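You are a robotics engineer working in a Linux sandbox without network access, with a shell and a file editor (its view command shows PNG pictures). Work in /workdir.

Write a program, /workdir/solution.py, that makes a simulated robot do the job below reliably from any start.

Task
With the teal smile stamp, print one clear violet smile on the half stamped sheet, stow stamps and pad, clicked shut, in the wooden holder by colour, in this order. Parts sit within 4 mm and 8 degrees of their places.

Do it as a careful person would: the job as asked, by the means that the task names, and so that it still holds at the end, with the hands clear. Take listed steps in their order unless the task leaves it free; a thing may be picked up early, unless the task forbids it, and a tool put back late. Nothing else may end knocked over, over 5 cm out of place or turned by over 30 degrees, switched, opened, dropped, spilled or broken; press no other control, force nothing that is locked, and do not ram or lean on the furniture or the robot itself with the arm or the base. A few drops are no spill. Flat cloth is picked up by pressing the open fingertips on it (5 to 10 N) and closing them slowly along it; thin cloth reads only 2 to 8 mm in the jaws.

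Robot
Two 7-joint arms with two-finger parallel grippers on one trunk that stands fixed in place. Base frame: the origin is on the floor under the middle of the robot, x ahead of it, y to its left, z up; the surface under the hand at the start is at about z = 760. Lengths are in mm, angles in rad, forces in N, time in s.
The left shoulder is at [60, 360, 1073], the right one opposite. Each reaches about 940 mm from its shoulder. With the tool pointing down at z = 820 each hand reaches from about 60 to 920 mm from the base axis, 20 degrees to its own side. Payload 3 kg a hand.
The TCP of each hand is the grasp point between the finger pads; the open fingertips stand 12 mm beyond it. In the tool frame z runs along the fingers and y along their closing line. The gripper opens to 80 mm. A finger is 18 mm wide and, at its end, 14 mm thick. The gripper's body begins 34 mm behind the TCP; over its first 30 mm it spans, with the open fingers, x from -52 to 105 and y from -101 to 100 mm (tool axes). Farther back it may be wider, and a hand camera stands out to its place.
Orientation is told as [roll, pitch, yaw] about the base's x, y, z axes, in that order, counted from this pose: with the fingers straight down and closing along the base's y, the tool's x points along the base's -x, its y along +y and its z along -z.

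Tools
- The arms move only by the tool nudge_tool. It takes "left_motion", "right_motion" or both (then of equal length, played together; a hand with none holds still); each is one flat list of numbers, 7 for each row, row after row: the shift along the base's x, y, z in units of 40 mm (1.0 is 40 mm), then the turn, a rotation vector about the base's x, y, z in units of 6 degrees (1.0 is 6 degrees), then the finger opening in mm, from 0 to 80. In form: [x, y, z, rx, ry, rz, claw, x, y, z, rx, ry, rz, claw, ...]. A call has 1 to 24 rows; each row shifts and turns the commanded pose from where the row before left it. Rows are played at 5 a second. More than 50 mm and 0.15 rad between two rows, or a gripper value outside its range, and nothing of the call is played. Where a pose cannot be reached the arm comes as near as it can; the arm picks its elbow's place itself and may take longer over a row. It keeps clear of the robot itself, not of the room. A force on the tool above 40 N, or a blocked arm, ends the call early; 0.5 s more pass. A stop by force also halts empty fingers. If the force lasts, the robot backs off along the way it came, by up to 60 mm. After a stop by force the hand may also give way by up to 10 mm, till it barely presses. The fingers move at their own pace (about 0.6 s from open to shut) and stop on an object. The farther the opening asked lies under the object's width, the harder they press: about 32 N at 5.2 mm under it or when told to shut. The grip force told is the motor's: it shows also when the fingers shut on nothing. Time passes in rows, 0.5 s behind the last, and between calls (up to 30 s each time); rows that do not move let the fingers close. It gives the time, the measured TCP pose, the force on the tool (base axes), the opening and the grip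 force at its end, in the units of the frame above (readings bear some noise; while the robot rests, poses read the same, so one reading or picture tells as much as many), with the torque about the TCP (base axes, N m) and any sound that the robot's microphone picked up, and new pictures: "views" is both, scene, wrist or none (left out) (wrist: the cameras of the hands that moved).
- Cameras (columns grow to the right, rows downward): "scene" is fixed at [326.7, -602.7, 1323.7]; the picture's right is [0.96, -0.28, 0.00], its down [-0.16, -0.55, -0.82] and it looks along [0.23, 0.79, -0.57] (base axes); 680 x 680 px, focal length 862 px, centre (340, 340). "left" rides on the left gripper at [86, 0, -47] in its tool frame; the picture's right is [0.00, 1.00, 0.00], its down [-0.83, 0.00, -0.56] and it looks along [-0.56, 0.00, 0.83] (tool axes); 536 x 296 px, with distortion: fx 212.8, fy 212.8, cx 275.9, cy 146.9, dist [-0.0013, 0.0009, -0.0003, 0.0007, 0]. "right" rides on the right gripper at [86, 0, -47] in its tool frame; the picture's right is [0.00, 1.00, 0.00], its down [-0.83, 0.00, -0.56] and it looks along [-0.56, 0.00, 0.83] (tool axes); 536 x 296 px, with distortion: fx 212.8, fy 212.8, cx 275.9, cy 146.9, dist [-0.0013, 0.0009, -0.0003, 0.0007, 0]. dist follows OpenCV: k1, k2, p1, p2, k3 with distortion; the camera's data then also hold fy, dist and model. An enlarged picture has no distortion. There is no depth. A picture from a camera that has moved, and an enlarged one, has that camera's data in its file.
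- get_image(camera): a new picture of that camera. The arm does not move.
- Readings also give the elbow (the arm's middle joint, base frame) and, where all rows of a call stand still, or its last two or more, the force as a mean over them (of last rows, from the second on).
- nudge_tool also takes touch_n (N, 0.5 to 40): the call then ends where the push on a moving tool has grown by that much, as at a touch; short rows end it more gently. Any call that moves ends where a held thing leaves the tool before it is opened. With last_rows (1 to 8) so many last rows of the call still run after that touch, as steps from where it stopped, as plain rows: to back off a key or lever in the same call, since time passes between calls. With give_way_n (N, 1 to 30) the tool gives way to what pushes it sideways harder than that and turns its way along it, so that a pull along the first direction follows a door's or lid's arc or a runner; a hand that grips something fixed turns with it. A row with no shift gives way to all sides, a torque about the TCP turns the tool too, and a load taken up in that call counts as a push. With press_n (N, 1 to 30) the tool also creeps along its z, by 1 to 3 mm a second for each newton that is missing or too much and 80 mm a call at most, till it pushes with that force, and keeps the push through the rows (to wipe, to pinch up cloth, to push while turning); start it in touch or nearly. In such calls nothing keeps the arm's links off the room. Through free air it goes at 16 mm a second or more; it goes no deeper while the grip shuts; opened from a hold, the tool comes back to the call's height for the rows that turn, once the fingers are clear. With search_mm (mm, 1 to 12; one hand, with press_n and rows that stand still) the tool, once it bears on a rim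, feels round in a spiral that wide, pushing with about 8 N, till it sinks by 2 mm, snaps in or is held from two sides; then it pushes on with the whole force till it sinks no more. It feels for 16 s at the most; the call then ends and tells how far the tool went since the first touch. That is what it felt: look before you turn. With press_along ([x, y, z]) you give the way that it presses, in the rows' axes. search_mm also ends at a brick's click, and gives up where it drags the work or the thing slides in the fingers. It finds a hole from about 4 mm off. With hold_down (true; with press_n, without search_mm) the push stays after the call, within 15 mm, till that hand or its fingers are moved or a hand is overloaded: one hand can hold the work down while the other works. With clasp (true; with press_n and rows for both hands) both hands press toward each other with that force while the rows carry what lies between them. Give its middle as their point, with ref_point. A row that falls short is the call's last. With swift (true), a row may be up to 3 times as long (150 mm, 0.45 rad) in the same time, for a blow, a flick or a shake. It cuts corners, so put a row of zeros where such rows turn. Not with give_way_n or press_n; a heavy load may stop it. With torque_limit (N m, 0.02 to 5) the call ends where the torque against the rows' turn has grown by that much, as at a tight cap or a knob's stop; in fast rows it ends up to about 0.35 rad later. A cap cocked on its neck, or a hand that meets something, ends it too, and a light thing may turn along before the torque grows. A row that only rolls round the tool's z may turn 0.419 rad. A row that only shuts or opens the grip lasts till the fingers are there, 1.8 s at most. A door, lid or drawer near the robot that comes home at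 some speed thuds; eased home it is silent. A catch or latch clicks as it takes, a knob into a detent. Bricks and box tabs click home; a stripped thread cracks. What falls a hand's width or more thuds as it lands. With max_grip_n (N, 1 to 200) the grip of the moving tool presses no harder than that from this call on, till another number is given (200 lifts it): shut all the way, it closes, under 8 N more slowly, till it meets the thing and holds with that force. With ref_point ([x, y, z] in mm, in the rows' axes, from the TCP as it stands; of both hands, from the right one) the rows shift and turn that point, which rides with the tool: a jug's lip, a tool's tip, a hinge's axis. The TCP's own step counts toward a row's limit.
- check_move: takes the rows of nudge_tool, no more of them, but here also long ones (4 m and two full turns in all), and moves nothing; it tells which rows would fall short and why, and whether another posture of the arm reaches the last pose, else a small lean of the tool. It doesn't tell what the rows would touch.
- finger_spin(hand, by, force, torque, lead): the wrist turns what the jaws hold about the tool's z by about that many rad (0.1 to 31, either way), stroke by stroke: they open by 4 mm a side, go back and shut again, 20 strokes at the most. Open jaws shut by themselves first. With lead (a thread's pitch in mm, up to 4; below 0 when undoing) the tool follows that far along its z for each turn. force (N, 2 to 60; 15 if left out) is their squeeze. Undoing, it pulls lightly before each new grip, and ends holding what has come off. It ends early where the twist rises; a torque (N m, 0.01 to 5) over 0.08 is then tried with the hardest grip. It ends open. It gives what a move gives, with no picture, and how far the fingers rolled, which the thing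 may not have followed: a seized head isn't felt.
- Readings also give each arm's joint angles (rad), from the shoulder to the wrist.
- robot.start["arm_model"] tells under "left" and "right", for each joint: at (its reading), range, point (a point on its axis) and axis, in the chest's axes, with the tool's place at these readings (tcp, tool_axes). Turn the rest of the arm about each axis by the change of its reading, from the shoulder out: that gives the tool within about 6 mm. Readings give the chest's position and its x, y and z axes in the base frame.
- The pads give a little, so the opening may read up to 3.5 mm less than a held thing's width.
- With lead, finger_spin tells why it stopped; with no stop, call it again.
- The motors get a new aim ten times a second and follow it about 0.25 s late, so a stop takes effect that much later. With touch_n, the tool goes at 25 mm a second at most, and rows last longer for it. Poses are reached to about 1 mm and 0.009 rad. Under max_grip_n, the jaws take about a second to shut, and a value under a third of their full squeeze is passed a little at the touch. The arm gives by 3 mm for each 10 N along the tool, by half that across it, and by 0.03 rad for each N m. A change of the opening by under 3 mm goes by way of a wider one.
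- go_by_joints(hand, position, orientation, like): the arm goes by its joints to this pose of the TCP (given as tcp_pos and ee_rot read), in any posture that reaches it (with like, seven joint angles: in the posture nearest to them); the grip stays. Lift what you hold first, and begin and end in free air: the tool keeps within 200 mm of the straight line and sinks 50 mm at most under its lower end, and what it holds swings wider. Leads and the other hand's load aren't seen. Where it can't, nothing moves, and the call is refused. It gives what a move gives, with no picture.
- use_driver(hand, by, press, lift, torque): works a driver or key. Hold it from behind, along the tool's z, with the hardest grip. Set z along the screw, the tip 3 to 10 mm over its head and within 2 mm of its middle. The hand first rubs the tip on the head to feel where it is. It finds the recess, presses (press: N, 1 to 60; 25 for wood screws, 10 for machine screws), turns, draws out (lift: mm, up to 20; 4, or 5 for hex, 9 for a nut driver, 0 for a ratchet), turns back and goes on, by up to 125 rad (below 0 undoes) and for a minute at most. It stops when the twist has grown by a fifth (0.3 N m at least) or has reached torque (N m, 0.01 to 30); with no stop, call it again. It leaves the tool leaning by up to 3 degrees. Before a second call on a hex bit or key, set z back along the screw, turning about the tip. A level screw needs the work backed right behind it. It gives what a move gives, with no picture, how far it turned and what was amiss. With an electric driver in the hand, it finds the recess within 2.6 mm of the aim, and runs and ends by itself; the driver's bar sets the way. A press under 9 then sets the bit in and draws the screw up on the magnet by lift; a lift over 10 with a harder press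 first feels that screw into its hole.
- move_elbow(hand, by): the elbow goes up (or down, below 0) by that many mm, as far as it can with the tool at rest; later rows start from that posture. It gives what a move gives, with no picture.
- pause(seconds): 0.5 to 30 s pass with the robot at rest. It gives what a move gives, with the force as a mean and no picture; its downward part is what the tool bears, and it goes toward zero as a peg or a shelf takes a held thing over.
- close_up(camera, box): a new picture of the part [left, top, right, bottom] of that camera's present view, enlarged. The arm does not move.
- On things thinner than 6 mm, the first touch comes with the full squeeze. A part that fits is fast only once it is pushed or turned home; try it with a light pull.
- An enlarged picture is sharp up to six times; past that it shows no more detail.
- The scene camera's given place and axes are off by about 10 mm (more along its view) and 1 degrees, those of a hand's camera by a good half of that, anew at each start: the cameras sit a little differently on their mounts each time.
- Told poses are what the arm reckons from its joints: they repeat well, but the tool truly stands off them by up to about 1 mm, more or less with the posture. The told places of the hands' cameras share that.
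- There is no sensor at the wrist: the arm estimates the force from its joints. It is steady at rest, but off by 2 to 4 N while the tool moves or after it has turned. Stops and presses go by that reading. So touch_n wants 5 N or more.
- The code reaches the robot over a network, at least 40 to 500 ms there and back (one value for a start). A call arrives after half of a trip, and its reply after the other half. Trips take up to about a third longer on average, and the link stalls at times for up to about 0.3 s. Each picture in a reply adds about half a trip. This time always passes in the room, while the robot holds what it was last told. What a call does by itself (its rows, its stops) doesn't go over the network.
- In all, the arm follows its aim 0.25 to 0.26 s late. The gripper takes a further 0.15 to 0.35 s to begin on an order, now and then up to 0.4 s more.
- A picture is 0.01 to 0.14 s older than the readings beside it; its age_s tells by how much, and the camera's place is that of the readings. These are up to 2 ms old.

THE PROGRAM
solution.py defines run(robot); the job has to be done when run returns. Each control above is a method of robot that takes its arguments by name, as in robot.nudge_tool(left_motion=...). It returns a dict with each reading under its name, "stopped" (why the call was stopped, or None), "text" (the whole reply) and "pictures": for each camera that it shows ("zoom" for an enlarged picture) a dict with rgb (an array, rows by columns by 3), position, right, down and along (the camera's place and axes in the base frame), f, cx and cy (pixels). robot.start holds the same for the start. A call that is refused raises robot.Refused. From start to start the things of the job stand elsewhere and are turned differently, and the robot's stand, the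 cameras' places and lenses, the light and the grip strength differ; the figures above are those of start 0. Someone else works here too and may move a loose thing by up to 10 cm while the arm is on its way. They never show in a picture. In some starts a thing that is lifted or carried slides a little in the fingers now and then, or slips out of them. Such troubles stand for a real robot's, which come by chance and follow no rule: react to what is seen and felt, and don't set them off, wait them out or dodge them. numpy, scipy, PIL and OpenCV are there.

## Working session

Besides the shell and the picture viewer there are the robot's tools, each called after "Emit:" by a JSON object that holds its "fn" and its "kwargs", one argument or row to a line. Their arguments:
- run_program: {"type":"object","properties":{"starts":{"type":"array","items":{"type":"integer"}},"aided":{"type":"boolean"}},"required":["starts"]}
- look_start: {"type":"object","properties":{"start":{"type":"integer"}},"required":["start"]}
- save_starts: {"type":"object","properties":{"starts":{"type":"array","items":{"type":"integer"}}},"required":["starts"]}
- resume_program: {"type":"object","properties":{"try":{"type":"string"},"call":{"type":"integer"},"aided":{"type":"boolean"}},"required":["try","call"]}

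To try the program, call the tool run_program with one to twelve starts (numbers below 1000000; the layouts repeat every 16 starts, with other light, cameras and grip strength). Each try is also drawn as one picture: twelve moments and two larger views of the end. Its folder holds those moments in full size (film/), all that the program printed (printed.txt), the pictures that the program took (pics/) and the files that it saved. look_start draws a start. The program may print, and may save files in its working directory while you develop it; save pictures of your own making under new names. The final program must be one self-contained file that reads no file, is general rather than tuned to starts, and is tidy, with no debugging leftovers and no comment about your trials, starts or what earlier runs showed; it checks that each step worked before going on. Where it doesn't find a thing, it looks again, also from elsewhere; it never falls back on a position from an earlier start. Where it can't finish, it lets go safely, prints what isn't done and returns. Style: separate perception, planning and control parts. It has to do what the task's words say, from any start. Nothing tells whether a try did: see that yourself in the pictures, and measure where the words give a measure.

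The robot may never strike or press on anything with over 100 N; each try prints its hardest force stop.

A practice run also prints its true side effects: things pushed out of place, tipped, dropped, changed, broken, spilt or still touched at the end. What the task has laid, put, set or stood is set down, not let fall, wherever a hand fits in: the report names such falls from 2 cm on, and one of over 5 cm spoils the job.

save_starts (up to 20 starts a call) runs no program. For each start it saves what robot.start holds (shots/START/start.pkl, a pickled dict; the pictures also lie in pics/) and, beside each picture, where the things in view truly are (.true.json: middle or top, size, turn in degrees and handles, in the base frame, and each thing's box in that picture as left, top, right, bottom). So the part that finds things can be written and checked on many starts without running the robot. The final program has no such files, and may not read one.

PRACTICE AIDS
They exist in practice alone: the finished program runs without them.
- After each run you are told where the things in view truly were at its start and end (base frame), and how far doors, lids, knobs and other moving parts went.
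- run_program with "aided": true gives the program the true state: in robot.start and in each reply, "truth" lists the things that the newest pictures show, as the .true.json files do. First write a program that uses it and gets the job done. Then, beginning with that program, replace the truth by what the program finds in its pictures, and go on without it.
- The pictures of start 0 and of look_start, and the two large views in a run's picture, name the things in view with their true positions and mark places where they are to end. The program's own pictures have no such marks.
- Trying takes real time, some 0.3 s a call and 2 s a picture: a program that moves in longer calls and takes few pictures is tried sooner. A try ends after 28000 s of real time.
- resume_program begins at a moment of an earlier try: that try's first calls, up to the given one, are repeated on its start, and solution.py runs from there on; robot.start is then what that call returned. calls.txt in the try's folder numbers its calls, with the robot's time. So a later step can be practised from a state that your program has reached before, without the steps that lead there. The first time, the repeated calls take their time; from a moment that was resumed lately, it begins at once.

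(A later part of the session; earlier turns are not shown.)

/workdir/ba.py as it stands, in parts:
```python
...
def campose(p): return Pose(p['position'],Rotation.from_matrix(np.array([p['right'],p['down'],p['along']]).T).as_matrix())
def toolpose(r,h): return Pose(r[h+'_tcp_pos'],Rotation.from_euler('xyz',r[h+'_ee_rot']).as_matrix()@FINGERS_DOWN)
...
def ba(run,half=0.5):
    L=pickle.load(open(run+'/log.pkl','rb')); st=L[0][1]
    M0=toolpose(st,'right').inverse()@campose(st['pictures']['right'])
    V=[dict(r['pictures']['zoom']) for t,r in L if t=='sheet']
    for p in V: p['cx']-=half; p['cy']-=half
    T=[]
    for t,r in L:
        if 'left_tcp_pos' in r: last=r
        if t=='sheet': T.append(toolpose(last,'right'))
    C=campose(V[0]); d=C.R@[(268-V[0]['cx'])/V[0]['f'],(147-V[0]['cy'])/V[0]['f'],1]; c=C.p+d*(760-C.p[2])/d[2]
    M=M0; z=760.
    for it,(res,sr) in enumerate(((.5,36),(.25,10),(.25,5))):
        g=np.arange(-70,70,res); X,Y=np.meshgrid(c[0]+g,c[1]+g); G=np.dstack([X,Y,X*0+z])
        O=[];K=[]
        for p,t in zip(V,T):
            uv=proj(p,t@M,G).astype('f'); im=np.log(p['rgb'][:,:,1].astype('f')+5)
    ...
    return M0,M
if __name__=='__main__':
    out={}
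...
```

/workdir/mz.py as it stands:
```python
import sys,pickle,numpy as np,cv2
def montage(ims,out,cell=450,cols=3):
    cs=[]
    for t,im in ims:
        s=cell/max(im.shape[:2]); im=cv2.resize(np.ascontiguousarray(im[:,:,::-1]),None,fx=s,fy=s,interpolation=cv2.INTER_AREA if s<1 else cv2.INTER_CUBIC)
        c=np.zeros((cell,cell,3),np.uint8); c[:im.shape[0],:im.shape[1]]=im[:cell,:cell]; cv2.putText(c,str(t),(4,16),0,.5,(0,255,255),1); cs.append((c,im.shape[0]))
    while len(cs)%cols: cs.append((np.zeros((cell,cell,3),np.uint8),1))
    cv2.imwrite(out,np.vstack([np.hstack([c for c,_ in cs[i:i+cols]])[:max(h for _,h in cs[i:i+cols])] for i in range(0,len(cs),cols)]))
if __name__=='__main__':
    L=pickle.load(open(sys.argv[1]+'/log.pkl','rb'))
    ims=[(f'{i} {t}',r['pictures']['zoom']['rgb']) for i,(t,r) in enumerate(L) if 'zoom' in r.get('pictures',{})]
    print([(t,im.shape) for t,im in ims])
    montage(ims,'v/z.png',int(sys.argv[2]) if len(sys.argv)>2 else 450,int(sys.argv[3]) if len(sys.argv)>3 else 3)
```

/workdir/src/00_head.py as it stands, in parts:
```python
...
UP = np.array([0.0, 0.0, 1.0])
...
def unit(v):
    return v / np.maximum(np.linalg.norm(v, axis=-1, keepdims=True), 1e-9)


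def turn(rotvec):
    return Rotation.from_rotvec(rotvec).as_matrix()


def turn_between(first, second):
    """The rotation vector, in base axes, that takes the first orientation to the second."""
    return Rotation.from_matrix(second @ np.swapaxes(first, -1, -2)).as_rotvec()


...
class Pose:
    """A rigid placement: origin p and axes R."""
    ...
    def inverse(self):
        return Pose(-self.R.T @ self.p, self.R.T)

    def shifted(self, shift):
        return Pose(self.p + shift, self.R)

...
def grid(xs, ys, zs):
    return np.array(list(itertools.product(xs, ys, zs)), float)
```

View /workdir/v/z.png

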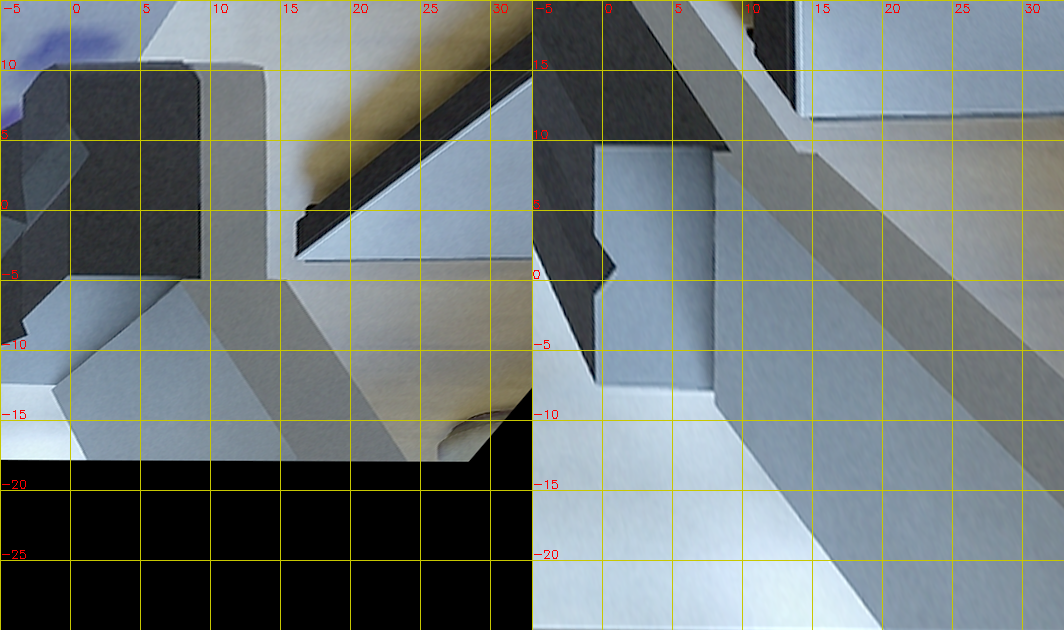

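```bash
cd /workdir; cat > src/10_solids.py <<'E'

# ======================================================================================
# Perception: shapes
# ======================================================================================


def segment(start, end, spacing):
    """Points along a straight edge, and the edge's direction at each."""
    start, end = np.array(start, float), np.array(end, float)
    count = max(1, int(np.linalg.norm(end - start) / spacing))
    points = start + np.outer((np.arange(count) + 0.5) / count, end - start)
    return points, np.tile(unit(end - start), (count, 1))


def stacked(pairs):
    return tuple(np.vstack(part) for part in zip(*pairs))


class Block:
    """A box with rounded edges; with crisp_top its top face stands out from its sides."""

    def __init__(self, x, y, z, rounding=0.0, crisp_top=False):
        self.low, self.high = np.sort(np.array([x, y, z], float), axis=1).T
        self.rounding = rounding
        self.hull = grid(*zip(self.low, self.high))
        centre, half = (self.low + self.high) / 2, (self.high - self.low) / 2 - rounding
        edges = []
        for axis, first, second in itertools.product(range(3), (-1, 1), (-1, 1)):
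            along, a, b = np.roll(np.eye(3), -axis, 0) * [[1], [first], [second]]
            points, ways = segment(centre + (a + b - along) * half, centre + (a + b + along) * half, 2.5)
            edges.append((points, ways, np.tile(a, (len(points), 1)), np.tile(b, (len(points), 1))))
        self.points, self.ways, self.face_a, self.face_b = stacked(edges)
        self.crisp = crisp_top & (self.face_a[:, 2] + self.face_b[:, 2] > 0)

    def edges(self, eye):
        sight = eye - self.points
        sees_a, sees_b = (sight * self.face_a).sum(1) > 0, (sight * self.face_b).sum(1) > 0
        corner = unit(self.face_a + self.face_b)
        out = unit(np.cross(sight, self.ways))
        out = np.where((sees_a & sees_b)[:, None], corner, out * np.sign((out * corner).sum(1))[:, None])
        keep = (sees_a != sees_b) | (self.crisp & sees_a & sees_b)
        return (self.points + self.rounding * out)[keep], self.ways[keep]

    def contains(self, points):
        inset = 0.05 + 0.5 * self.rounding
        return ((points > self.low + inset) & (points < self.high - inset)).all(-1)


class Round:
    """A body of revolution. Its profile of (radius, z) runs up the outside, then down the inside."""

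    def __init__(self, outside, inside, centre=(0, 0), rims=()):
        self.outside, self.inside = np.array(outside, float), np.array(inside, float)
        self.centre = np.array([*centre, 0.0])
        corners = np.vstack([[0, self.outside[0, 1]], self.outside, self.inside])
        self.corners, self.rims = corners[1:-1], np.array(rims, float).reshape(-1, 2)
        self.starts, self.runs = corners[:-1], np.diff(corners, axis=0)
        self.normals = unit(self.runs[:, ::-1] * [1, -1])
        self.angles = np.linspace(0, 2 * np.pi, 48, endpoint=False)
        self.hull = np.vstack([self._circle(r, z, self.angles[::4])[0] for r, z in self.outside])

    def _circle(self, radius, z, angles):
        out = np.stack([np.cos(angles), np.sin(angles), 0 * angles], 1)
        return self.centre + radius * out + z * UP, np.cross(UP, out)

    def edges(self, eye):
        eye = eye - self.centre
        far, bearing = max(np.hypot(*eye[:2]), 1e-3), np.arctan2(eye[1], eye[0])
        level = self.normals[:, 1] * eye[2] - (self.normals * self.starts).sum(1)
        swing = self.normals[:, 0] * far
        faces = level[:, None] + swing[:, None] * np.cos(self.angles - bearing) > 0
        found = [self._circle(r, z, self.angles) for r, z in self.rims]
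        for (r, z), below, above in zip(self.corners, faces[:-1], faces[1:]):
            if not (np.abs(self.rims - [r, z]).sum(1) < 0.5).any():
                found.append(self._circle(r, z, self.angles[below != above]))
        for start, run, a, b in zip(self.starts, self.runs, level, swing):
            if abs(a) < abs(b):
                limb = bearing + np.arccos(-a / b) * np.array([-1, 1])
                ends = zip(self._circle(*start, limb)[0], self._circle(*(start + run), limb)[0])
                found += [segment(low, high, 1.2) for low, high in ends]
        return stacked(found)

    def contains(self, points):
        radius, z = np.linalg.norm((points - self.centre)[..., :2], axis=-1), points[..., 2]
        outer = np.interp(z, self.outside[:, 1], self.outside[:, 0], left=0, right=0)
        inner = np.interp(z, self.inside[::-1, 1], self.inside[::-1, 0], left=-1)
        return (radius < outer - 0.15) & (radius > inner + 0.15)


class Shape:
    """A thing as a set of solids; its origin lies in the middle of its underside."""

    RAY_STEPS = np.array([0.5, 1, 1.6, 2.3, 3, 4, 5, 6.5, 8, 10, 12, 15, 19, 24, 30])[:, None, None]

    def __init__(self, *solids):
        self.solids = solids
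        self.hull = np.vstack([solid.hull for solid in solids])
        self.height = self.hull[:, 2].max()

    def edges(self, eye):
        """Points and directions of the edges that can be seen from eye."""
        points, ways = stacked(solid.edges(eye) for solid in self.solids)
        rays = points + self.RAY_STEPS * unit(eye - points)
        seen = ~np.any([solid.contains(rays) for solid in self.solids], axis=(0, 1))
        return points[seen], ways[seen]


class Fingers:
    """The edges of the open fingers that a hand's camera sees, in the tool frame."""

    LINES = [((8.5, 1, -5.5), (8.5, 7, -5.5)), ((-8.5, 1, -5.5), (-8.5, 7, -5.5)),
             ((3, -0.1, -5.5), (7.5, -0.1, -5.5)), ((-3, -0.1, -5.5), (-7.5, -0.1, -5.5)),
             ((8.5, 9.3, -4), (8.5, 9.3, 8)), ((8.7, 14.0, -4), (8.7, 14.0, 8)),
             ((9, 16.2, -6), (9, 22, -15)), ((9, 8.7, -6), (9, 14.4, -15)), ((-9, 8.7, -6), (-9, 11.9, -11)),
             ((7.5, 1, 11.8), (7.5, 8, 11.8))]

    def __init__(self, opening):
        lines = np.array(self.LINES, float) + [0, opening / 2, 0]
        self.points, self.ways = stacked(segment(*line, 0.7) for line in np.vstack([lines, lines * [1, -1, 1]]))

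    def edges(self, eye):
        return self.points, self.ways

E
cat > src/20_view.py <<'E'

# ======================================================================================
# Perception: pictures and the fitting of shapes to them
# ======================================================================================

Fit = namedtuple("Fit", "pose support seen")


class View:
    """A picture without distortion, with the pose of its camera (x right, y down, z along)."""

    def __init__(self, picture, pose):
        self.pose, self.f = pose, picture["f"]
        self.centre = np.array([picture["cx"], picture["cy"]]) - 0.5
        self.rgb = np.ascontiguousarray(picture["rgb"], np.uint8)
        if picture.get("dist") is not None:
            ideal = np.array([[self.f, 0, self.centre[0]], [0, self.f, self.centre[1]], [0, 0, 1]])
            real = ideal.copy()
            real[1, 1] = picture["fy"]
            self.rgb = cv2.undistort(self.rgb, real, np.array(picture["dist"], float), None, ideal)
        self.size = np.array(self.rgb.shape[1::-1])
        level = max(float(np.median(self.rgb)), 10.0)
        self.tones = cv2.GaussianBlur(self.rgb.astype(np.float32) / level, (0, 0), 0.8)
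        self.free = np.ones(self.rgb.shape[:2], np.uint8)
        self.free[:3] = self.free[-3:] = self.free[:, :3] = self.free[:, -3:] = 0
        self._edge_maps = {}

    def project(self, points):
        local = (np.asarray(points) - self.pose.p) @ self.pose.R
        return local[..., :2] / np.maximum(local[..., 2:], 1.0) * self.f + self.centre

    def onto(self, pixels, z):
        """Where the rays through these pixels meet the level z."""
        flat = (np.asarray(pixels, float) - self.centre) / self.f
        rays = np.concatenate([flat, np.ones_like(flat[..., :1])], -1) @ self.pose.R.T
        return self.pose.p + rays * (z - self.pose.p[2]) / np.minimum(rays[..., 2:], -1e-3)

    def scale(self, point):
        """Pixels for each mm at this point."""
        return self.f / max((point - self.pose.p) @ self.pose.R[:, 2], 20.0)

    def outline(self, points):
        return cv2.convexHull(np.clip(self.project(points), -5000, 5000).round().astype(np.int32))

    def hide(self, points):
        """Mark the part of the picture that the hull of these points covers as unusable."""
        outline = self.outline(points)
        cv2.fillConvexPoly(self.free, outline, 0)
        cv2.polylines(self.free, [outline], True, 0, 5)

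    @staticmethod
    def sample(image, pixels, how=cv2.INTER_LINEAR):
        pixels = np.clip(pixels, -9, 9999).astype(np.float32)
        return cv2.remap(image, pixels if pixels.ndim == 3 else pixels[None], None, how)

    def shows(self, points):
        if not len(points):
            return np.zeros(0, bool)
        return self.sample(self.free, self.project(points), cv2.INTER_NEAREST)[0] > 0

    def trace(self, shape, pose):
        """The shape's usable edge points in its own frame, their pixels and normals, and their share of all."""
        points, ways = shape.edges(pose.inverse()(self.pose.p))
        keep = self.shows(pose(points))
        pixels = self.project(pose(points[keep]))
        along = unit(self.project(pose(points[keep] + 0.1 * ways[keep])) - pixels)
        return points[keep], pixels, along[:, ::-1] * [1, -1], keep.sum() / max(len(keep), 1)

    def edge_maps(self, shrink):
        """Edge strength from 0 to 1 for eight directions of the normal, in the shrunk picture."""
        if shrink not in self._edge_maps:
            small = cv2.resize(self.tones, None, fx=1 / shrink, fy=1 / shrink, interpolation=cv2.INTER_AREA)
            light = cv2.GaussianBlur(small.mean(2), (0, 0), 2)[..., None] + 0.25
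            gx, gy = (cv2.Sobel(small, cv2.CV_32F, *order) / (8 * light) for order in ((1, 0), (0, 1)))
            slopes = [np.linalg.norm(gx * np.cos(a) + gy * np.sin(a), axis=2) for a in np.arange(8) * np.pi / 8]
            slopes = np.maximum(np.array(slopes) - np.roll(slopes, 4, 0), 0)
            self._edge_maps[shrink] = (slopes ** 2 / (slopes ** 2 + 0.03 ** 2)).astype(np.float32)
        return self._edge_maps[shrink]

    def nearest_edges(self, pixels, normals, reach):
        """For each point: how far along its normal the likeliest edge lies, and that edge's strength."""
        step = 0.5
        offsets = np.arange(-int(reach / step) - 3, int(reach / step) + 4) * step
        lines = pixels[:, None] + offsets[:, None] * normals[:, None]
        aside = (normals[:, ::-1] * [1, -1])[:, None]
        left, middle, right = (self.sample(self.tones, lines + k * aside) for k in (-1.5, 0, 1.5))
        tones = (left + middle + right) / 3
        slope = np.linalg.norm(tones[:, 4:] - tones[:, :-4], axis=2) / 2
        across = np.linalg.norm(right - left, axis=2)[:, 3:-3] / 3
        before, peak, after = slope[:, :-2], slope[:, 1:-1], slope[:, 2:]
        contrast = np.maximum(peak - across, 0) / (tones[:, 3:-3].mean(2) + 0.25)
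        strength = contrast ** 2 / (contrast ** 2 + 0.025 ** 2) * ((peak >= before) & (peak > after))
        offsets = offsets[3:-3]
        best = (np.arange(len(pixels)), np.argmax(strength * np.exp(-0.5 * (offsets / reach) ** 2), axis=1))
        bend = np.minimum(before[best] - 2 * peak[best] + after[best], -1e-6)
        return offsets[best[1]] + step * np.clip(0.5 * (before[best] - after[best]) / bend, -1, 1), strength[best]


def best_shift(view, shape, pose, reach):
    """The shift in pixels, within reach mm, that lays the shape's edges best on the picture's; and its score."""
    _, pixels, normals, _ = view.trace(shape, pose)
    if len(pixels) < 12:
        return np.zeros(2), 0.0
    scale = view.scale(pose.p)
    shrink = int(np.clip(round(scale / 2.5), 1, 4))
    span = int(reach * scale / shrink) + 1
    maps = np.pad(view.edge_maps(shrink), ((0, 0), (span, span + 2), (span, span + 2)))
    ways = np.round(np.arctan2(normals[:, 1], normals[:, 0]) * 8 / np.pi).astype(int) % 8
    total = np.zeros((2 * span + 1, 2 * span + 1), np.float32)
    for way, (u, v) in zip(ways, np.round((pixels + 0.5) / shrink - 0.5).astype(int)):
        total += maps[way, v:v + 2 * span + 1, u:u + 2 * span + 1]
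    row, column = np.unravel_index(total.argmax(), total.shape)
    return (np.array([column, row]) - span) * float(shrink), total.max() / len(pixels)


def slide_to_edges(view, shape, poses, reach):
    """The best of these poses after each has slid, at its own level, to where it fits best."""
    tried = [(best_shift(view, shape, pose, reach), pose) for pose in poses]
    (shift, _), pose = max(tried, key=lambda entry: entry[0][1])
    middle = pose([0, 0, shape.height / 2])
    return pose.shifted(view.onto(view.project(middle) + shift, middle[2]) - middle)


def fit_shape(views, shape, pose, freedom, reaches=(1.5, 1.0, 0.6, 0.4)):
    """Refine a pose on the pictures' edges. freedom: how far it may be off, along and about x, y, z."""
    prior, freedom = pose, np.array(freedom, float)
    support = seen = 0.0
    for reach in reaches:
        marks = []
        for view in views:
            points, pixels, normals, share = view.trace(shape, pose)
            if len(points) >= 6:
                window = max(reach * view.scale(pose.p), 1.5)
                offset, strength = view.nearest_edges(pixels, normals, window)
                marks.append((view, points, pixels + offset[:, None] * normals, normals, strength, window, share))
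        if not marks:
            return Fit(pose, 0.0, 0.0)
        for _ in range(4):
            rows = [np.diag(1 / freedom)]
            misses = [np.r_[prior.p - pose.p, turn_between(pose.R, prior.R)] / freedom]
            backing = []
            for view, points, targets, normals, strength, window, _ in marks:
                placed = pose(points)
                pixels = view.project(placed)
                miss = ((targets - pixels) * normals).sum(1)
                push = np.stack([((view.project(placed + 0.01 * e) - pixels) * normals).sum(1) for e in np.eye(3)], 1)
                weight = np.sqrt(strength / (1 + (miss / max(0.3 * window, 0.5)) ** 2))
                rows.append(100 * np.hstack([push, np.cross(placed - pose.p, push)]) * weight[:, None])
                misses.append(miss * weight)
                backing.append((strength > 0.3) & (np.abs(miss) < max(0.3 * view.scale(pose.p), 0.8)))
            change = np.linalg.lstsq(np.vstack(rows), np.concatenate(misses), rcond=None)[0]
            pose = Pose(pose.p + change[:3], turn(change[3:]) @ pose.R)
        support, seen = np.concatenate(backing).mean(), max(mark[-1] for mark in marks)
    return Fit(pose, support, seen)


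def find_mount(pictures, told, opening):
    """Where a hand's camera truly sits in the tool frame, from close-ups of the two open fingers."""
    fingers = Fingers(opening)
    views = [View(picture, told) for picture in pictures]
    fits = []
    for depth in (-9, -3, 3, 9):
        guess = Pose(depth * told.R[:, 2])
        tips, rays = [], []
        for view, side in zip(views, (-1, 1)):
            tips.append(np.array([4, side * (opening / 2 + 7), -2]))
            pixel = view.project(guess(tips[-1])) + best_shift(view, fingers, guess, 16)[0]
            rays.append(np.append((pixel - view.centre) / view.f, 1))
        gap = rays[1] - rays[0]
        middle = told(np.mean(rays, 0) * np.linalg.norm(tips[1] - tips[0]) / np.linalg.norm(gap))
        R = turn(np.arctan2(gap[1], gap[0]) * told.R[:, 2])
        guess = Pose(middle - R @ np.mean(tips, 0), R)
        fits.append(fit_shape(views, fingers, guess, [9, 9, 9, 0.03, 0.03, 0.03], (1.0, 0.7, 0.4, 0.25, 0.2)))
    best = max(fits, key=lambda fit: fit.support)
    return best.pose.inverse() @ told, best.support

E
cat > fcal.py <<'E'
from ba import *
exec(open('src/10_solids.py').read()+open('src/20_view.py').read())
B=pickle.load(open('ba.pkl','rb'))
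def draw(view,shape,pose,im=None,col=(255,0,0),k=1):
    im=cv2.resize(view.rgb,None,fx=k,fy=k,interpolation=2) if im is None else im
    for u in view.trace(shape,pose)[1]: cv2.circle(im,tuple(np.round(((u+.5)*k-.5)*16).astype(int).tolist()),14,col,-1,cv2.LINE_AA,4)
    return im
if __name__=='__main__':
  D=[]
  for run in B:
    L=pickle.load(open(run+'/log.pkl','rb')); M=Pose(*B[run]); st=L[0][1]; sets=[]
    for i,(t,r) in enumerate(L):
        if 'left_tcp_pos' in r: last=r
        if t.startswith('fing') and L[i-1][0]==t and 'left' not in t: sets.append(([L[i-1][1]['pictures']['zoom'],r['pictures']['zoom']],last['right_width']))
    M0=toolpose(st,'right').inverse()@campose(st['pictures']['right'])
    for pics,w in sets:
        m,s=find_mount(pics,M0,w); e=M@m.inverse()
        print(run,w,round(s,2),'err at tcp',np.round(e.p,2),'deg',np.round(np.degrees(Rotation.from_matrix(e.R).as_rotvec()),2))
        if s>.6: D.append((run,pics,w,m))
  if len(sys.argv)>1:
    runs=list(B); LN=np.array(Fingers.LINES,float); obs=[]
    for run,pics,w,m in D:
        for p,side in zip(pics,(-1,1)):
            v=View(p,m)
            for k,(a,b) in enumerate(LN):
                s=np.linspace(0,1,9)[:,None]; P=(a+s*(b-a)+[0,w/2,0])*[1,side,1]; uv=v.project(P); n=np.tile(unit(uv[-1]-uv[0])[::-1]*[1,-1],(9,1))
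                o,g=v.nearest_edges(uv,n,6); ok=(g>.4)&v.shows(P)
                if ok.any(): obs.append((runs.index(run),k,s[ok],w,side,v,(uv+o[:,None]*n)[ok],n[ok]))
    def f(x,rep=False):
        Ms=[Pose(x[6*i:6*i+3],turn(np.radians(x[6*i+3:6*i+6])))@Pose(*B[r]) for i,r in enumerate(runs)]; d=x[24:].reshape(-1,2,3); Ln=LN+d; out=[]
        for i,k,s,w,side,v,uv,n in obs:
            v.pose=Ms[i]; out.append(((v.project((Ln[k,0]+s*(Ln[k,1]-Ln[k,0])+[0,w/2,0])*[1,side,1])-uv)*n).sum(1))
        if rep: print([round(float(np.median(np.abs(np.concatenate([o for o,q in zip(out,obs) if q[1]==k])))),2) for k in range(len(LN))])
        return np.r_[np.concatenate(out)/.7,(x[:24].reshape(-1,6)/[.15,.15,.15,.08,.08,.08]).ravel(),d.mean(1).ravel()/.4,(d[:,0]-d[:,1]).ravel()/.1]
    s=least_squares(f,np.zeros(24+LN.size),loss='soft_l1'); f(s.x,1)
    print(np.round(s.x[:24].reshape(-1,6),2)); print(np.round(LN+s.x[24:].reshape(-1,2,3),2).tolist())
E
python3 fcal.py 1
```

```text
runs/008_start0 80.1 0.56 err at tcp [-1.21  0.9   0.74] deg [-1.   -1.33 -0.06]
runs/008_start0 40.0 0.61 err at tcp [-0.01  0.12  1.1 ] deg [-1.01  1.48 -0.5 ]
runs/009_start8 30.5 0.73 err at tcp [0.28 0.14 0.16] deg [-0.15  3.14 -0.71]
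runs/009_start8 79.7 0.7 err at tcp [ 0.1  -0.03  0.32] deg [-0.08  2.43 -0.57]
runs/009_start8 79.7 0.71 err at tcp [ 0.26  0.2  -0.64] deg [ 0.19  0.5  -0.11]
runs/009_start12 30.4 0.75 err at tcp [0.13 0.2  0.34] deg [ 0.15  3.01 -0.08]
runs/009_start12 79.8 0.66 err at tcp [-0.03  0.92  0.56] deg [0.68 1.95 1.35]
runs/009_start12 79.8 0.68 err at tcp [-0.06  0.38  0.5 ] deg [0.25 2.1  0.28]
runs/009_start2 30.1 0.68 err at tcp [ 0.39 -0.01  0.52] deg [0.2  0.26 0.19]
runs/009_start2 80.0 0.66 err at tcp [0.1  0.19 0.7 ] deg [0.25 0.46 0.27]
runs/009_start2 80.0 0.66 err at tcp [ 0.11 -0.29  0.04] deg [ 0.71  0.87 -0.75]
[0.2, 0.17, 0.21, 0.22, 0.24, 0.39, 0.29, 0.26, 0.33, 0.51]
[[ 0.07 -0.14 -0.38  0.06  0.    0.19]
 [-0.07 -0.12  0.02 -0.06 -0.01  0.28]
 [ 0.13 -0.21 -0.2  -0.05 -0.02  0.17]
 [-0.03 -0.04  0.11 -0.04  0.03  0.17]]
[[[8.74, 1.06, -4.87], [8.72, 7.06, -4.9]], [[-8.74, 0.95, -4.74], [-8.78, 6.95, -4.86]], [[3.15, -0.13, -4.66], [7.65, -0.05, -4.67]], [[-2.69, -0.03, -4.55], [-7.2, -0.02, -4.58]], [[8.41, 9.41, -3.97], [8.41, 9.42, 8.03]], [[8.42, 14.29, -3.92], [8.41, 14.24, 8.09]], [[8.87, 15.98, -6.11], [8.96, 21.76, -15.12]], [[8.99, 8.22, -5.97], [9.03, 13.9, -14.99]], [[-9.58, 8.67, -6.09], [-9.7, 11.49, -11.17]], [[7.36, 0.35, 11.43], [7.4, 7.35, 11.49]]]
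```

```bash
cd /workdir; python3 - <<'E'
import re
s=open('src/20_view.py').read()
s=s.replace("""        strength = contrast ** 2 / (contrast ** 2 + 0.025 ** 2) * ((peak >= before) & (peak > after))
        offsets = offsets[3:-3]
        best = (np.arange(len(pixels)), np.argmax(strength * np.exp(-0.5 * (offsets / reach) ** 2), axis=1))
""","""        strength = contrast ** 2 / (contrast ** 2 + 0.025 ** 2) * ((peak >= before) & (peak > after))
        offsets = offsets[3:-3]
        appeal = strength * np.sqrt(peak) * np.exp(-0.5 * (offsets / reach) ** 2)
        best = (np.arange(len(pixels)), appeal.argmax(1))
""")
open('src/20_view.py','w').write(s)
s=open('src/10_solids.py').read()
a=s.index("    LINES = "); b=s.index("    def __init__(self, opening)")
s=s[:a]+"""    LINES = [((8.74, 1, -4.88), (8.74, 7, -4.88)), ((-8.76, 1, -4.8), (-8.76, 7, -4.8)),
             ((3, -0.1, -4.66), (7.5, -0.1, -4.66)), ((-3, -0.03, -4.56), (-7.5, -0.03, -4.56)),
             ((8.4, 9.41, -4), (8.4, 9.41, 8)), ((8.4, 14.29, -4), (8.4, 14.24, 8)),
             ((8.9, 16, -6.1), (8.9, 21.76, -15.1)), ((9, 8.22, -6), (9, 13.9, -15)),
             ((-9.6, 8.67, -6.1), (-9.7, 11.5, -11.17)), ((7.4, 1, 11.45), (7.4, 8, 11.45))]

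"""+s[b:]
open('src/10_solids.py','w').write(s)
s=open('fcal.py').read()
s=s.replace("if s>.6: D.append((run,pics,w,m))","D.append((run,pics,w,fit_shape([View(p,M) for p in pics],Fingers(w),Pose(),[1,1,1,.0005,.0005,.0005],(.7,.4,.3)).pose.inverse()@M))")
s=s.replace("d=x[24:].reshape","d=x[24:-10].reshape").replace("*[1,side,1])-uv)","*[1,side,1]+[side*x[k-10],0,0])-uv)").replace("np.zeros(24+LN.size)","np.zeros(34+LN.size)").replace("print(np.round(LN+s.x[24:]","print(np.round(s.x[-10:],2));print(np.round(LN+s.x[24:-10]")
open('fcal.py','w').write(s)
E
python3 fcal.py 1
```

```text
runs/008_start0 80.1 0.98 err at tcp [-0.17  0.11  0.44] deg [ 0.05 -0.09 -0.15]
runs/008_start0 40.0 0.99 err at tcp [-0.12  0.15  0.37] deg [-0.14 -0.2  -0.36]
runs/009_start8 30.5 0.97 err at tcp [-0.04  0.14  0.07] deg [-0.06 -0.08 -0.51]
runs/009_start8 79.7 0.99 err at tcp [0.07 0.11 0.03] deg [ 0.01  0.   -0.29]
runs/009_start8 79.7 0.99 err at tcp [ 0.14  0.15 -0.02] deg [ 0.08 -0.05 -0.23]
runs/009_start12 30.4 1.0 err at tcp [-0.19  0.18  0.25] deg [ 0.   -0.09 -0.35]
runs/009_start12 79.8 0.99 err at tcp [-0.17  0.15  0.25] deg [-0.01 -0.11 -0.32]
runs/009_start12 79.8 0.96 err at tcp [-0.12  0.1   0.21] deg [-0.01 -0.05 -0.33]
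runs/009_start2 30.1 0.99 err at tcp [ 0.04  0.02 -0.17] deg [ 0.   -0.04 -0.13]
runs/009_start2 80.0 0.99 err at tcp [-0.03  0.05 -0.11] deg [ 0.06  0.12 -0.1 ]
runs/009_start2 80.0 0.97 err at tcp [ 0.04 -0.02 -0.15] deg [-0.04  0.13 -0.31]
[0.16, 0.13, 0.16, 0.24, 0.19, 0.36, 0.23, 0.19, 0.17, 0.14]
[[ 0.12 -0.1  -0.35 -0.07  0.02  0.13]
 [-0.08 -0.13  0.05 -0.11  0.02  0.12]
 [ 0.08 -0.2  -0.13 -0.11 -0.02  0.08]
 [-0.01 -0.01  0.22 -0.05  0.01  0.1 ]]
[ 1.0000e-02  0.0000e+00 -3.8360e+01 -1.1236e+02  1.4000e-01  3.0000e-02
  2.0000e-02 -2.0000e-02  1.1000e-01  1.3000e-01]
[[[8.61, 1.0, -4.67], [8.6, 7.0, -4.71]], [[-9.25, 1.0, -4.47], [-9.29, 7.0, -4.61]], [[2.95, -0.19, -4.54], [7.45, -0.1, -4.52]], [[-2.97, -0.34, -4.6], [-7.47, -0.29, -4.56]], [[8.38, 9.42, -3.98], [8.38, 9.43, 8.02]], [[8.43, 14.28, -3.98], [8.44, 14.22, 8.02]], [[8.78, 16.03, -6.06], [8.99, 21.74, -15.09]], [[8.76, 8.32, -5.93], [8.96, 13.96, -14.95]], [[-9.7, 8.71, -6.08], [-9.9, 11.49, -11.18]], [[7.59, 0.99, 11.25], [7.64, 7.99, 11.34]]]
```

```bash
cd /workdir; python3 - <<'E'
s=open('src/10_solids.py').read()
s=s.replace("""        self.points, self.ways = stacked(segment(*line, 0.7) for line in np.vstack([lines, lines * [1, -1, 1]]))
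""","""        both = np.vstack([lines + [0.16, 0.1, 0.1], lines * [1, -1, 1] + [-0.22, 0.1, 0.1]])
        self.points, self.ways = stacked(segment(*line, 0.7) for line in both)
""")
open('src/10_solids.py','w').write(s)
E
python3 fcal.py | cut -c6-100
cat > dims.py <<'E'
from fcal import *
from scipy.spatial import cKDTree
from mz import montage
def views(run,M,h='right'):
    L=pickle.load(open(run+'/log.pkl','rb')); out={}
    for i,(t,r) in enumerate(L):
        if 'left_tcp_pos' in r: last=r
        p=r.get('pictures',{}).get('zoom')
        if p is not None and np.linalg.norm(p['position']-last[h+'_tcp_pos'])<120: out[i]=View(p,toolpose(last,h)@M); out[i].tag=t
    return out
def fitdims(name,V,make,d0,pose,sig=1.0):
    d=np.array(d0,float); d0=d.copy(); FLAT=[9,9,.01,1e-4,1e-4,.1]
    P=[fit_shape([v],make(d),slide_to_edges(v,make(d),[pose],1.5),[1,1,.05,1e-4,1e-4,.02]).pose for v in V]
    x=np.r_[d,0,0,0,np.concatenate([q.p-pose.p for q in P])]; n=len(d)
    def poses(x): return [Pose.flat(*(pose.p+[x[n],x[n+1],0]+x[n+3+3*k:n+6+3*k]),pose.yaw+x[n+2]/100) for k in range(len(V))]
    for reach in(1.5,1.0,.7,.5,.4):
        sh=make(x[:n]); T=[]
        for v,q in zip(V,poses(x)):
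            _,uv,nn,_=v.trace(sh,q); o,g=v.nearest_edges(uv,nn,max(1.5,reach*v.scale(q.p))); ok=g>.4; T.append((uv[ok],(uv+o[:,None]*nn)[ok],nn[ok]))
        def f(x):
            sh=make(x[:n]); out=[]
            for v,q,(u0,t,n0) in zip(V,poses(x),T):
                _,uv,nn,_=v.trace(sh,q); dist,j=cKDTree(uv).query(u0); out.append(((uv[j]-t)*n0).sum(1)/v.scale(q.p)/.15)
            return np.r_[np.concatenate(out),(x[:n]-d0)/sig,x[n+3:]/.06]
        r=f(x); J=np.stack([(f(x+.002*e)-r)/.002 for e in np.eye(len(x))],1); bad=np.abs(J).max(1)>40; J[bad]=0; dx=0*x; m=sum(len(t[0]) for t in T)
        for _ in range(8):
            w=1/np.sqrt(1+((r+J@dx)/(2*reach))**2); w[m:]=1; dx=np.linalg.lstsq(J*w[:,None],-r*w,rcond=1e-4)[0]
        x=x+dx
    print(name,np.round(x[:n],2).tolist(),np.round(pose.p+[x[n],x[n+1],0],2),'med',np.median(np.abs(r[:m]))*.15,'view',np.round(x[n+3:].std(),2))
    return [(name,draw(v,make(x[:n]),q)) for v,q in zip(V,poses(x))]
def sym(a): return (-a,a)
def lid(d): return Shape(Block(sym(d[0]),sym(d[1]),(d[2],d[3]),0,True),*[Block((s*d[4],s*d[5]),sym(d[6]),(0,d[7])) for s in(-1,1)])
def pad(d): return Shape(Block(sym(d[0]),sym(d[1]),(0,d[2]),1),Block(sym(d[3]),sym(d[4]),(3,d[5]),1),Block(sym(d[6]),sym(d[7]),(5,d[8]),0,False))
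def cover(d): return Shape(Round([(d[0],0),(d[0],d[2])],[(d[1],d[2]),(d[1],d[3]),(0,d[3])],rims=[(d[0],d[2]),(d[1],d[2])]))
ZS=[5,6.5,8,9.5,11,13,16,20,25,32,39.8]
def stamp(d): return Shape(Round([(9.5,0),(9.5,2),(10.3,2.1)]+list(zip(d,ZS)),[(d[11],39.8),(d[11],38),(0,38)],rims=[(d[10],39.8),(d[11],39.8)]))
def holder(d):
    top,rz,fz,ro,ri,rx,ry,fx,a,b,t,stub=d
    S=[Block(sym(75),sym(70),(0,top))]+[Round([(ro,top),(ro,rz)],[(ri,rz),(ri,top)],(rx,k*ry),rims=[(ri,rz)]) for k in(-1,0,1)]
    for s in(-1,1):
        S.append(Block((fx+s*a,fx+s*(a+t)),sym(b+t),(top,fz)))
        S+=[Block((fx+s*(a+t-.2),fx+s*stub),(k*b,k*(b+t)),(top,fz)) for k in(-1,1)]
    return Shape(*S)
if __name__=='__main__':
    M=Pose(*B['runs/008_start0']); V=views('runs/008_start0',M); V3=views('runs/003_start0',M); r=np.radians; ims=[]
    ims+=fitdims('lid',[V[i] for i in(34,36,38,40)]+[V3[14]],lid,[47.2,29.7,4.5,12,48,49.4,28,10.5],Pose.flat(692,-47,760,r(-12)))[1:4]
    ims+=fitdims('pad',[V[i] for i in(42,44,46,48)]+[V3[11]],pad,[47.5,32,7,44.5,27.5,10.5,42.5,25.5,12],Pose.flat(518,-92,760,r(10)))[1:4]
    ims+=fitdims('cover',[V[i] for i in(58,60,62,64)]+[V3[8]],cover,[12.9,11.3,6,1.5],Pose.flat(518,15,760))[2:3]
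    ims+=fitdims('stamp',[V[i] for i in(54,56,34,38)]+[V3[17]],stamp,[11.8,12.5,12.8,12.7,12.3,11.4,10.2,9.1,8.2,7.4,6.9,5.2],Pose.flat(705,24,760))[::4]
    V2=views('runs/009_start2',Pose(*B['runs/009_start2'])); H=Pose.flat(682,191,760,r(-112)); ex=[]
    for run,hp in(('runs/009_start2',Pose.flat(685,187,760,r(-92))),('runs/009_start12',Pose.flat(710,343,760,r(-148))),('runs/009_start8',Pose.flat(677,186,760,r(-92)))):
        v=[v for v in views(run,Pose(*B[run])).values() if v.tag=='tile'][0]; v.pose=H@hp.inverse()@v.pose; ex.append(v)
    ims+=fitdims('holder',[V[70],V[72]]+ex,holder,[20,28,26,20,15,45,47,-28,35,52,5,20],H,3)[0:4]
    montage(ims[:9]+ims[9:10]+ims[11:],'v/z.png',500,3)
E
python3 dims.py
```

```text
008_start0 80.1 0.97 err at tcp [-0.13 -0.02  0.34] deg [ 0.01 -0.11  0.02]
008_start0 40.0 0.98 err at tcp [-0.08 -0.    0.28] deg [-0.29 -0.18 -0.29]
009_start8 30.5 0.98 err at tcp [-0.02 -0.01 -0.02] deg [-0.11 -0.09 -0.18]
009_start8 79.7 0.99 err at tcp [ 0.11 -0.03 -0.07] deg [-0.02  0.   -0.12]
009_start8 79.7 0.99 err at tcp [ 0.15  0.02 -0.12] deg [ 0.04 -0.12 -0.07]
009_start12 30.4 1.0 err at tcp [-0.12  0.06  0.12] deg [-0.11 -0.02 -0.12]
009_start12 79.8 0.99 err at tcp [-0.13  0.03  0.14] deg [-0.03 -0.12 -0.12]
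009_start12 79.8 0.97 err at tcp [-0.09 -0.03  0.1 ] deg [-0.03 -0.05 -0.14]
009_start2 30.1 1.0 err at tcp [ 0.03 -0.13 -0.31] deg [-0.1  -0.24  0.01]
009_start2 80.0 0.99 err at tcp [-0.01 -0.09 -0.21] deg [0.02 0.17 0.08]
009_start2 80.0 0.96 err at tcp [-0.02 -0.2  -0.23] deg [-0.16 -0.04 -0.3 ]
lid [47.14, 29.64, 4.06, 11.24, 47.0, 49.52, 28.22, 9.7] [692.38 -46.8  760.  ] med 0.05273367147085002 view 0.13
pad [47.39, 31.87, 6.18, 43.27, 26.91, 12.02, 41.93, 26.83, 11.61] [518.03 -92.44 760.  ] med 0.059423169354231024 view 0.09
cover [12.75, 11.28, 5.58, 1.72] [518.03  14.76 760.  ] med 0.06329126225300284 view 0.12
stamp [12.7, 12.82, 12.85, 12.47, 11.91, 11.24, 10.32, 9.47, 8.63, 7.77, 6.7, 5.45] [704.73  24.31 760.  ] med 0.07739049927548886 view 0.17
holder [19.7, 27.59, 26.58, 19.25, 14.1, 46.31, 45.77, -27.57, 35.31, 50.98, 4.51, 22.13] [682.03 190.58 760.  ] med 0.2504710248997446 view 0.18
```

View /workdir/v/z.png

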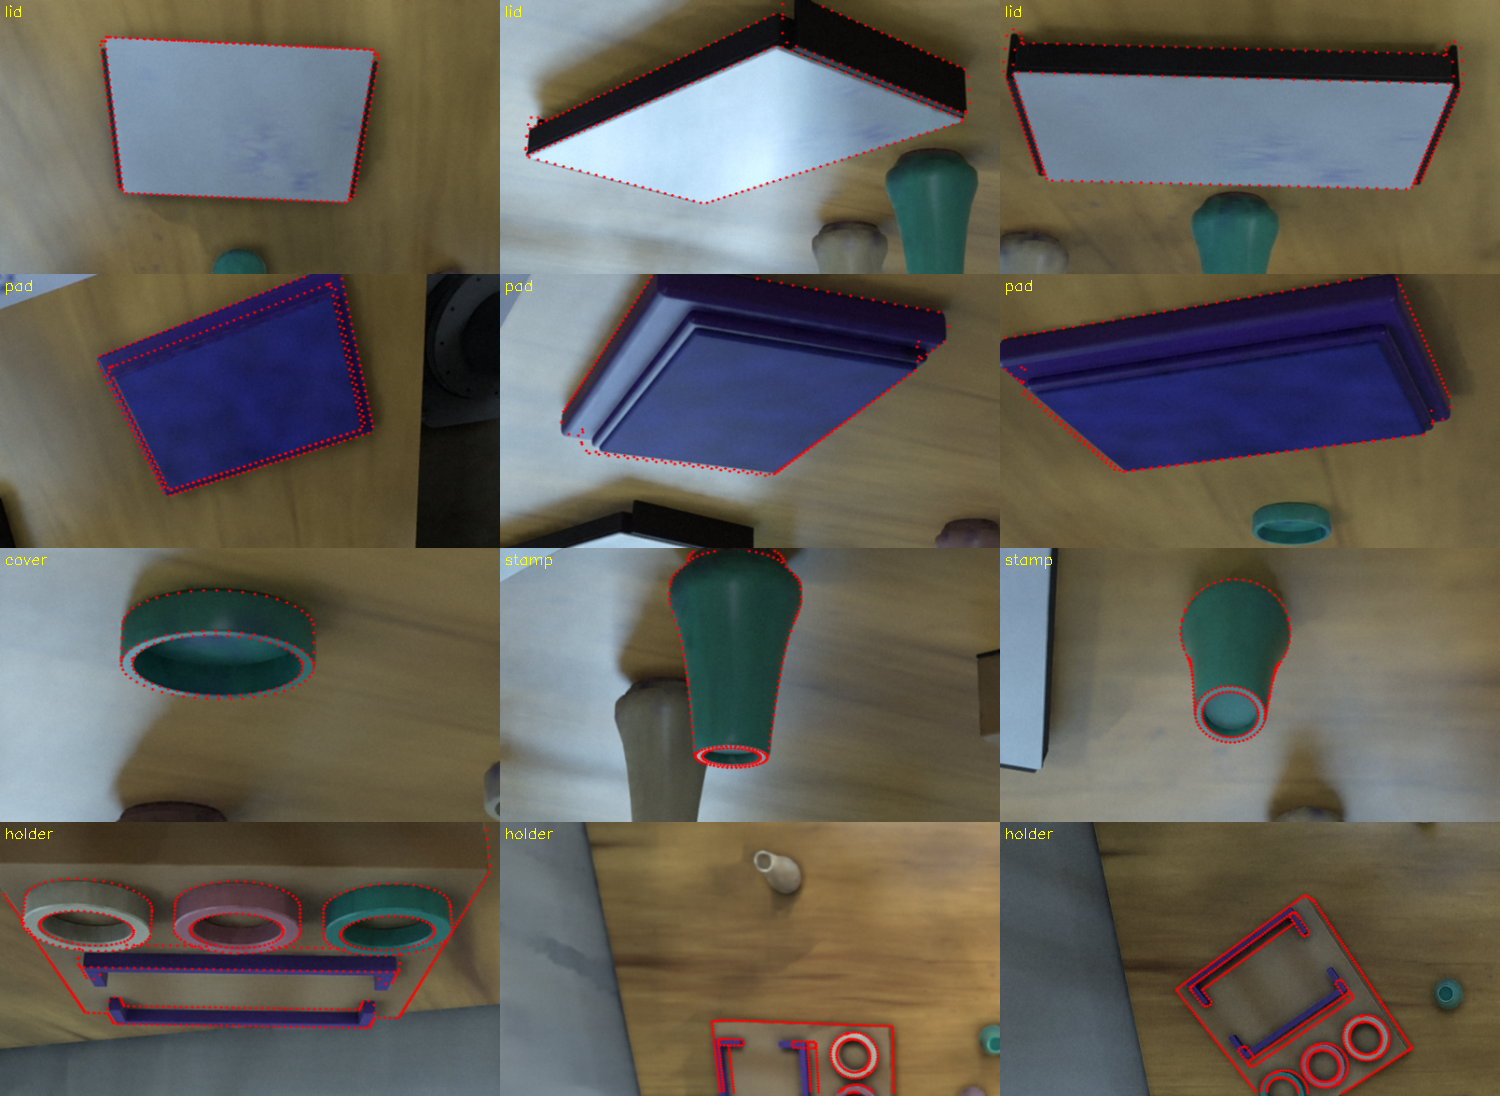

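```bash
cd /workdir; python3 - <<'E'
from dims import *
M=Pose(*B['runs/008_start0']); V=views('runs/008_start0',M); V3=views('runs/003_start0',M); r=np.radians; ims=[]
def pad(d): return Shape(Block(sym(d[0]),sym(d[1]),(0,d[2]),1),Block(sym(d[3]),(d[9]-d[4],d[9]+d[4]),(3,d[5]),1),Block(sym(d[6]),(d[9]-d[7],d[9]+d[7]),(5,d[8]),0,False))
ims+=fitdims('pad',[V[i] for i in(42,44,46,48)]+[V3[11]],pad,[47.4,31.9,6.5,45,27.5,10.5,43.5,26,11.6,2.2],Pose.flat(518,-92.4,760,r(10)),.5)[1:4]
H=Pose.flat(682,190.6,760,r(-112)); ex=[]
for run,hp in(('runs/009_start2',Pose.flat(685,187,760,r(-92))),('runs/009_start12',Pose.flat(710,343,760,r(-148))),('runs/009_start8',Pose.flat(677,186,760,r(-92)))):
    for v in [v for v in views(run,Pose(*B[run])).values() if v.tag=='tile'][::2]:
        v.pose=H@hp.inverse()@v.pose
        if v.shows([H.p+[0,0,20]])[0]: ex.append(v)
ims+=fitdims('holder',[V[70],V[72]]+ex,holder,[20,27.7,26,19.2,14.1,46.3,45.8,-32,33.5,51,5,15],H,3)[0:3]
montage(ims,'v/z.png',500,3)
E
```

```text
pad [47.43, 31.86, 6.15, 44.89, 27.38, 9.44, 43.21, 25.28, 10.95, 2.91] [518.14 -92.42 760.  ] med 0.07998927661879686 view 0.12
holder [19.56, 27.59, 25.26, 19.21, 14.04, 46.31, 45.74, -33.91, 33.58, 50.7, 5.02, 16.21] [682.14 190.17 760.  ] med 0.19264763130624976 view 0.21
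```

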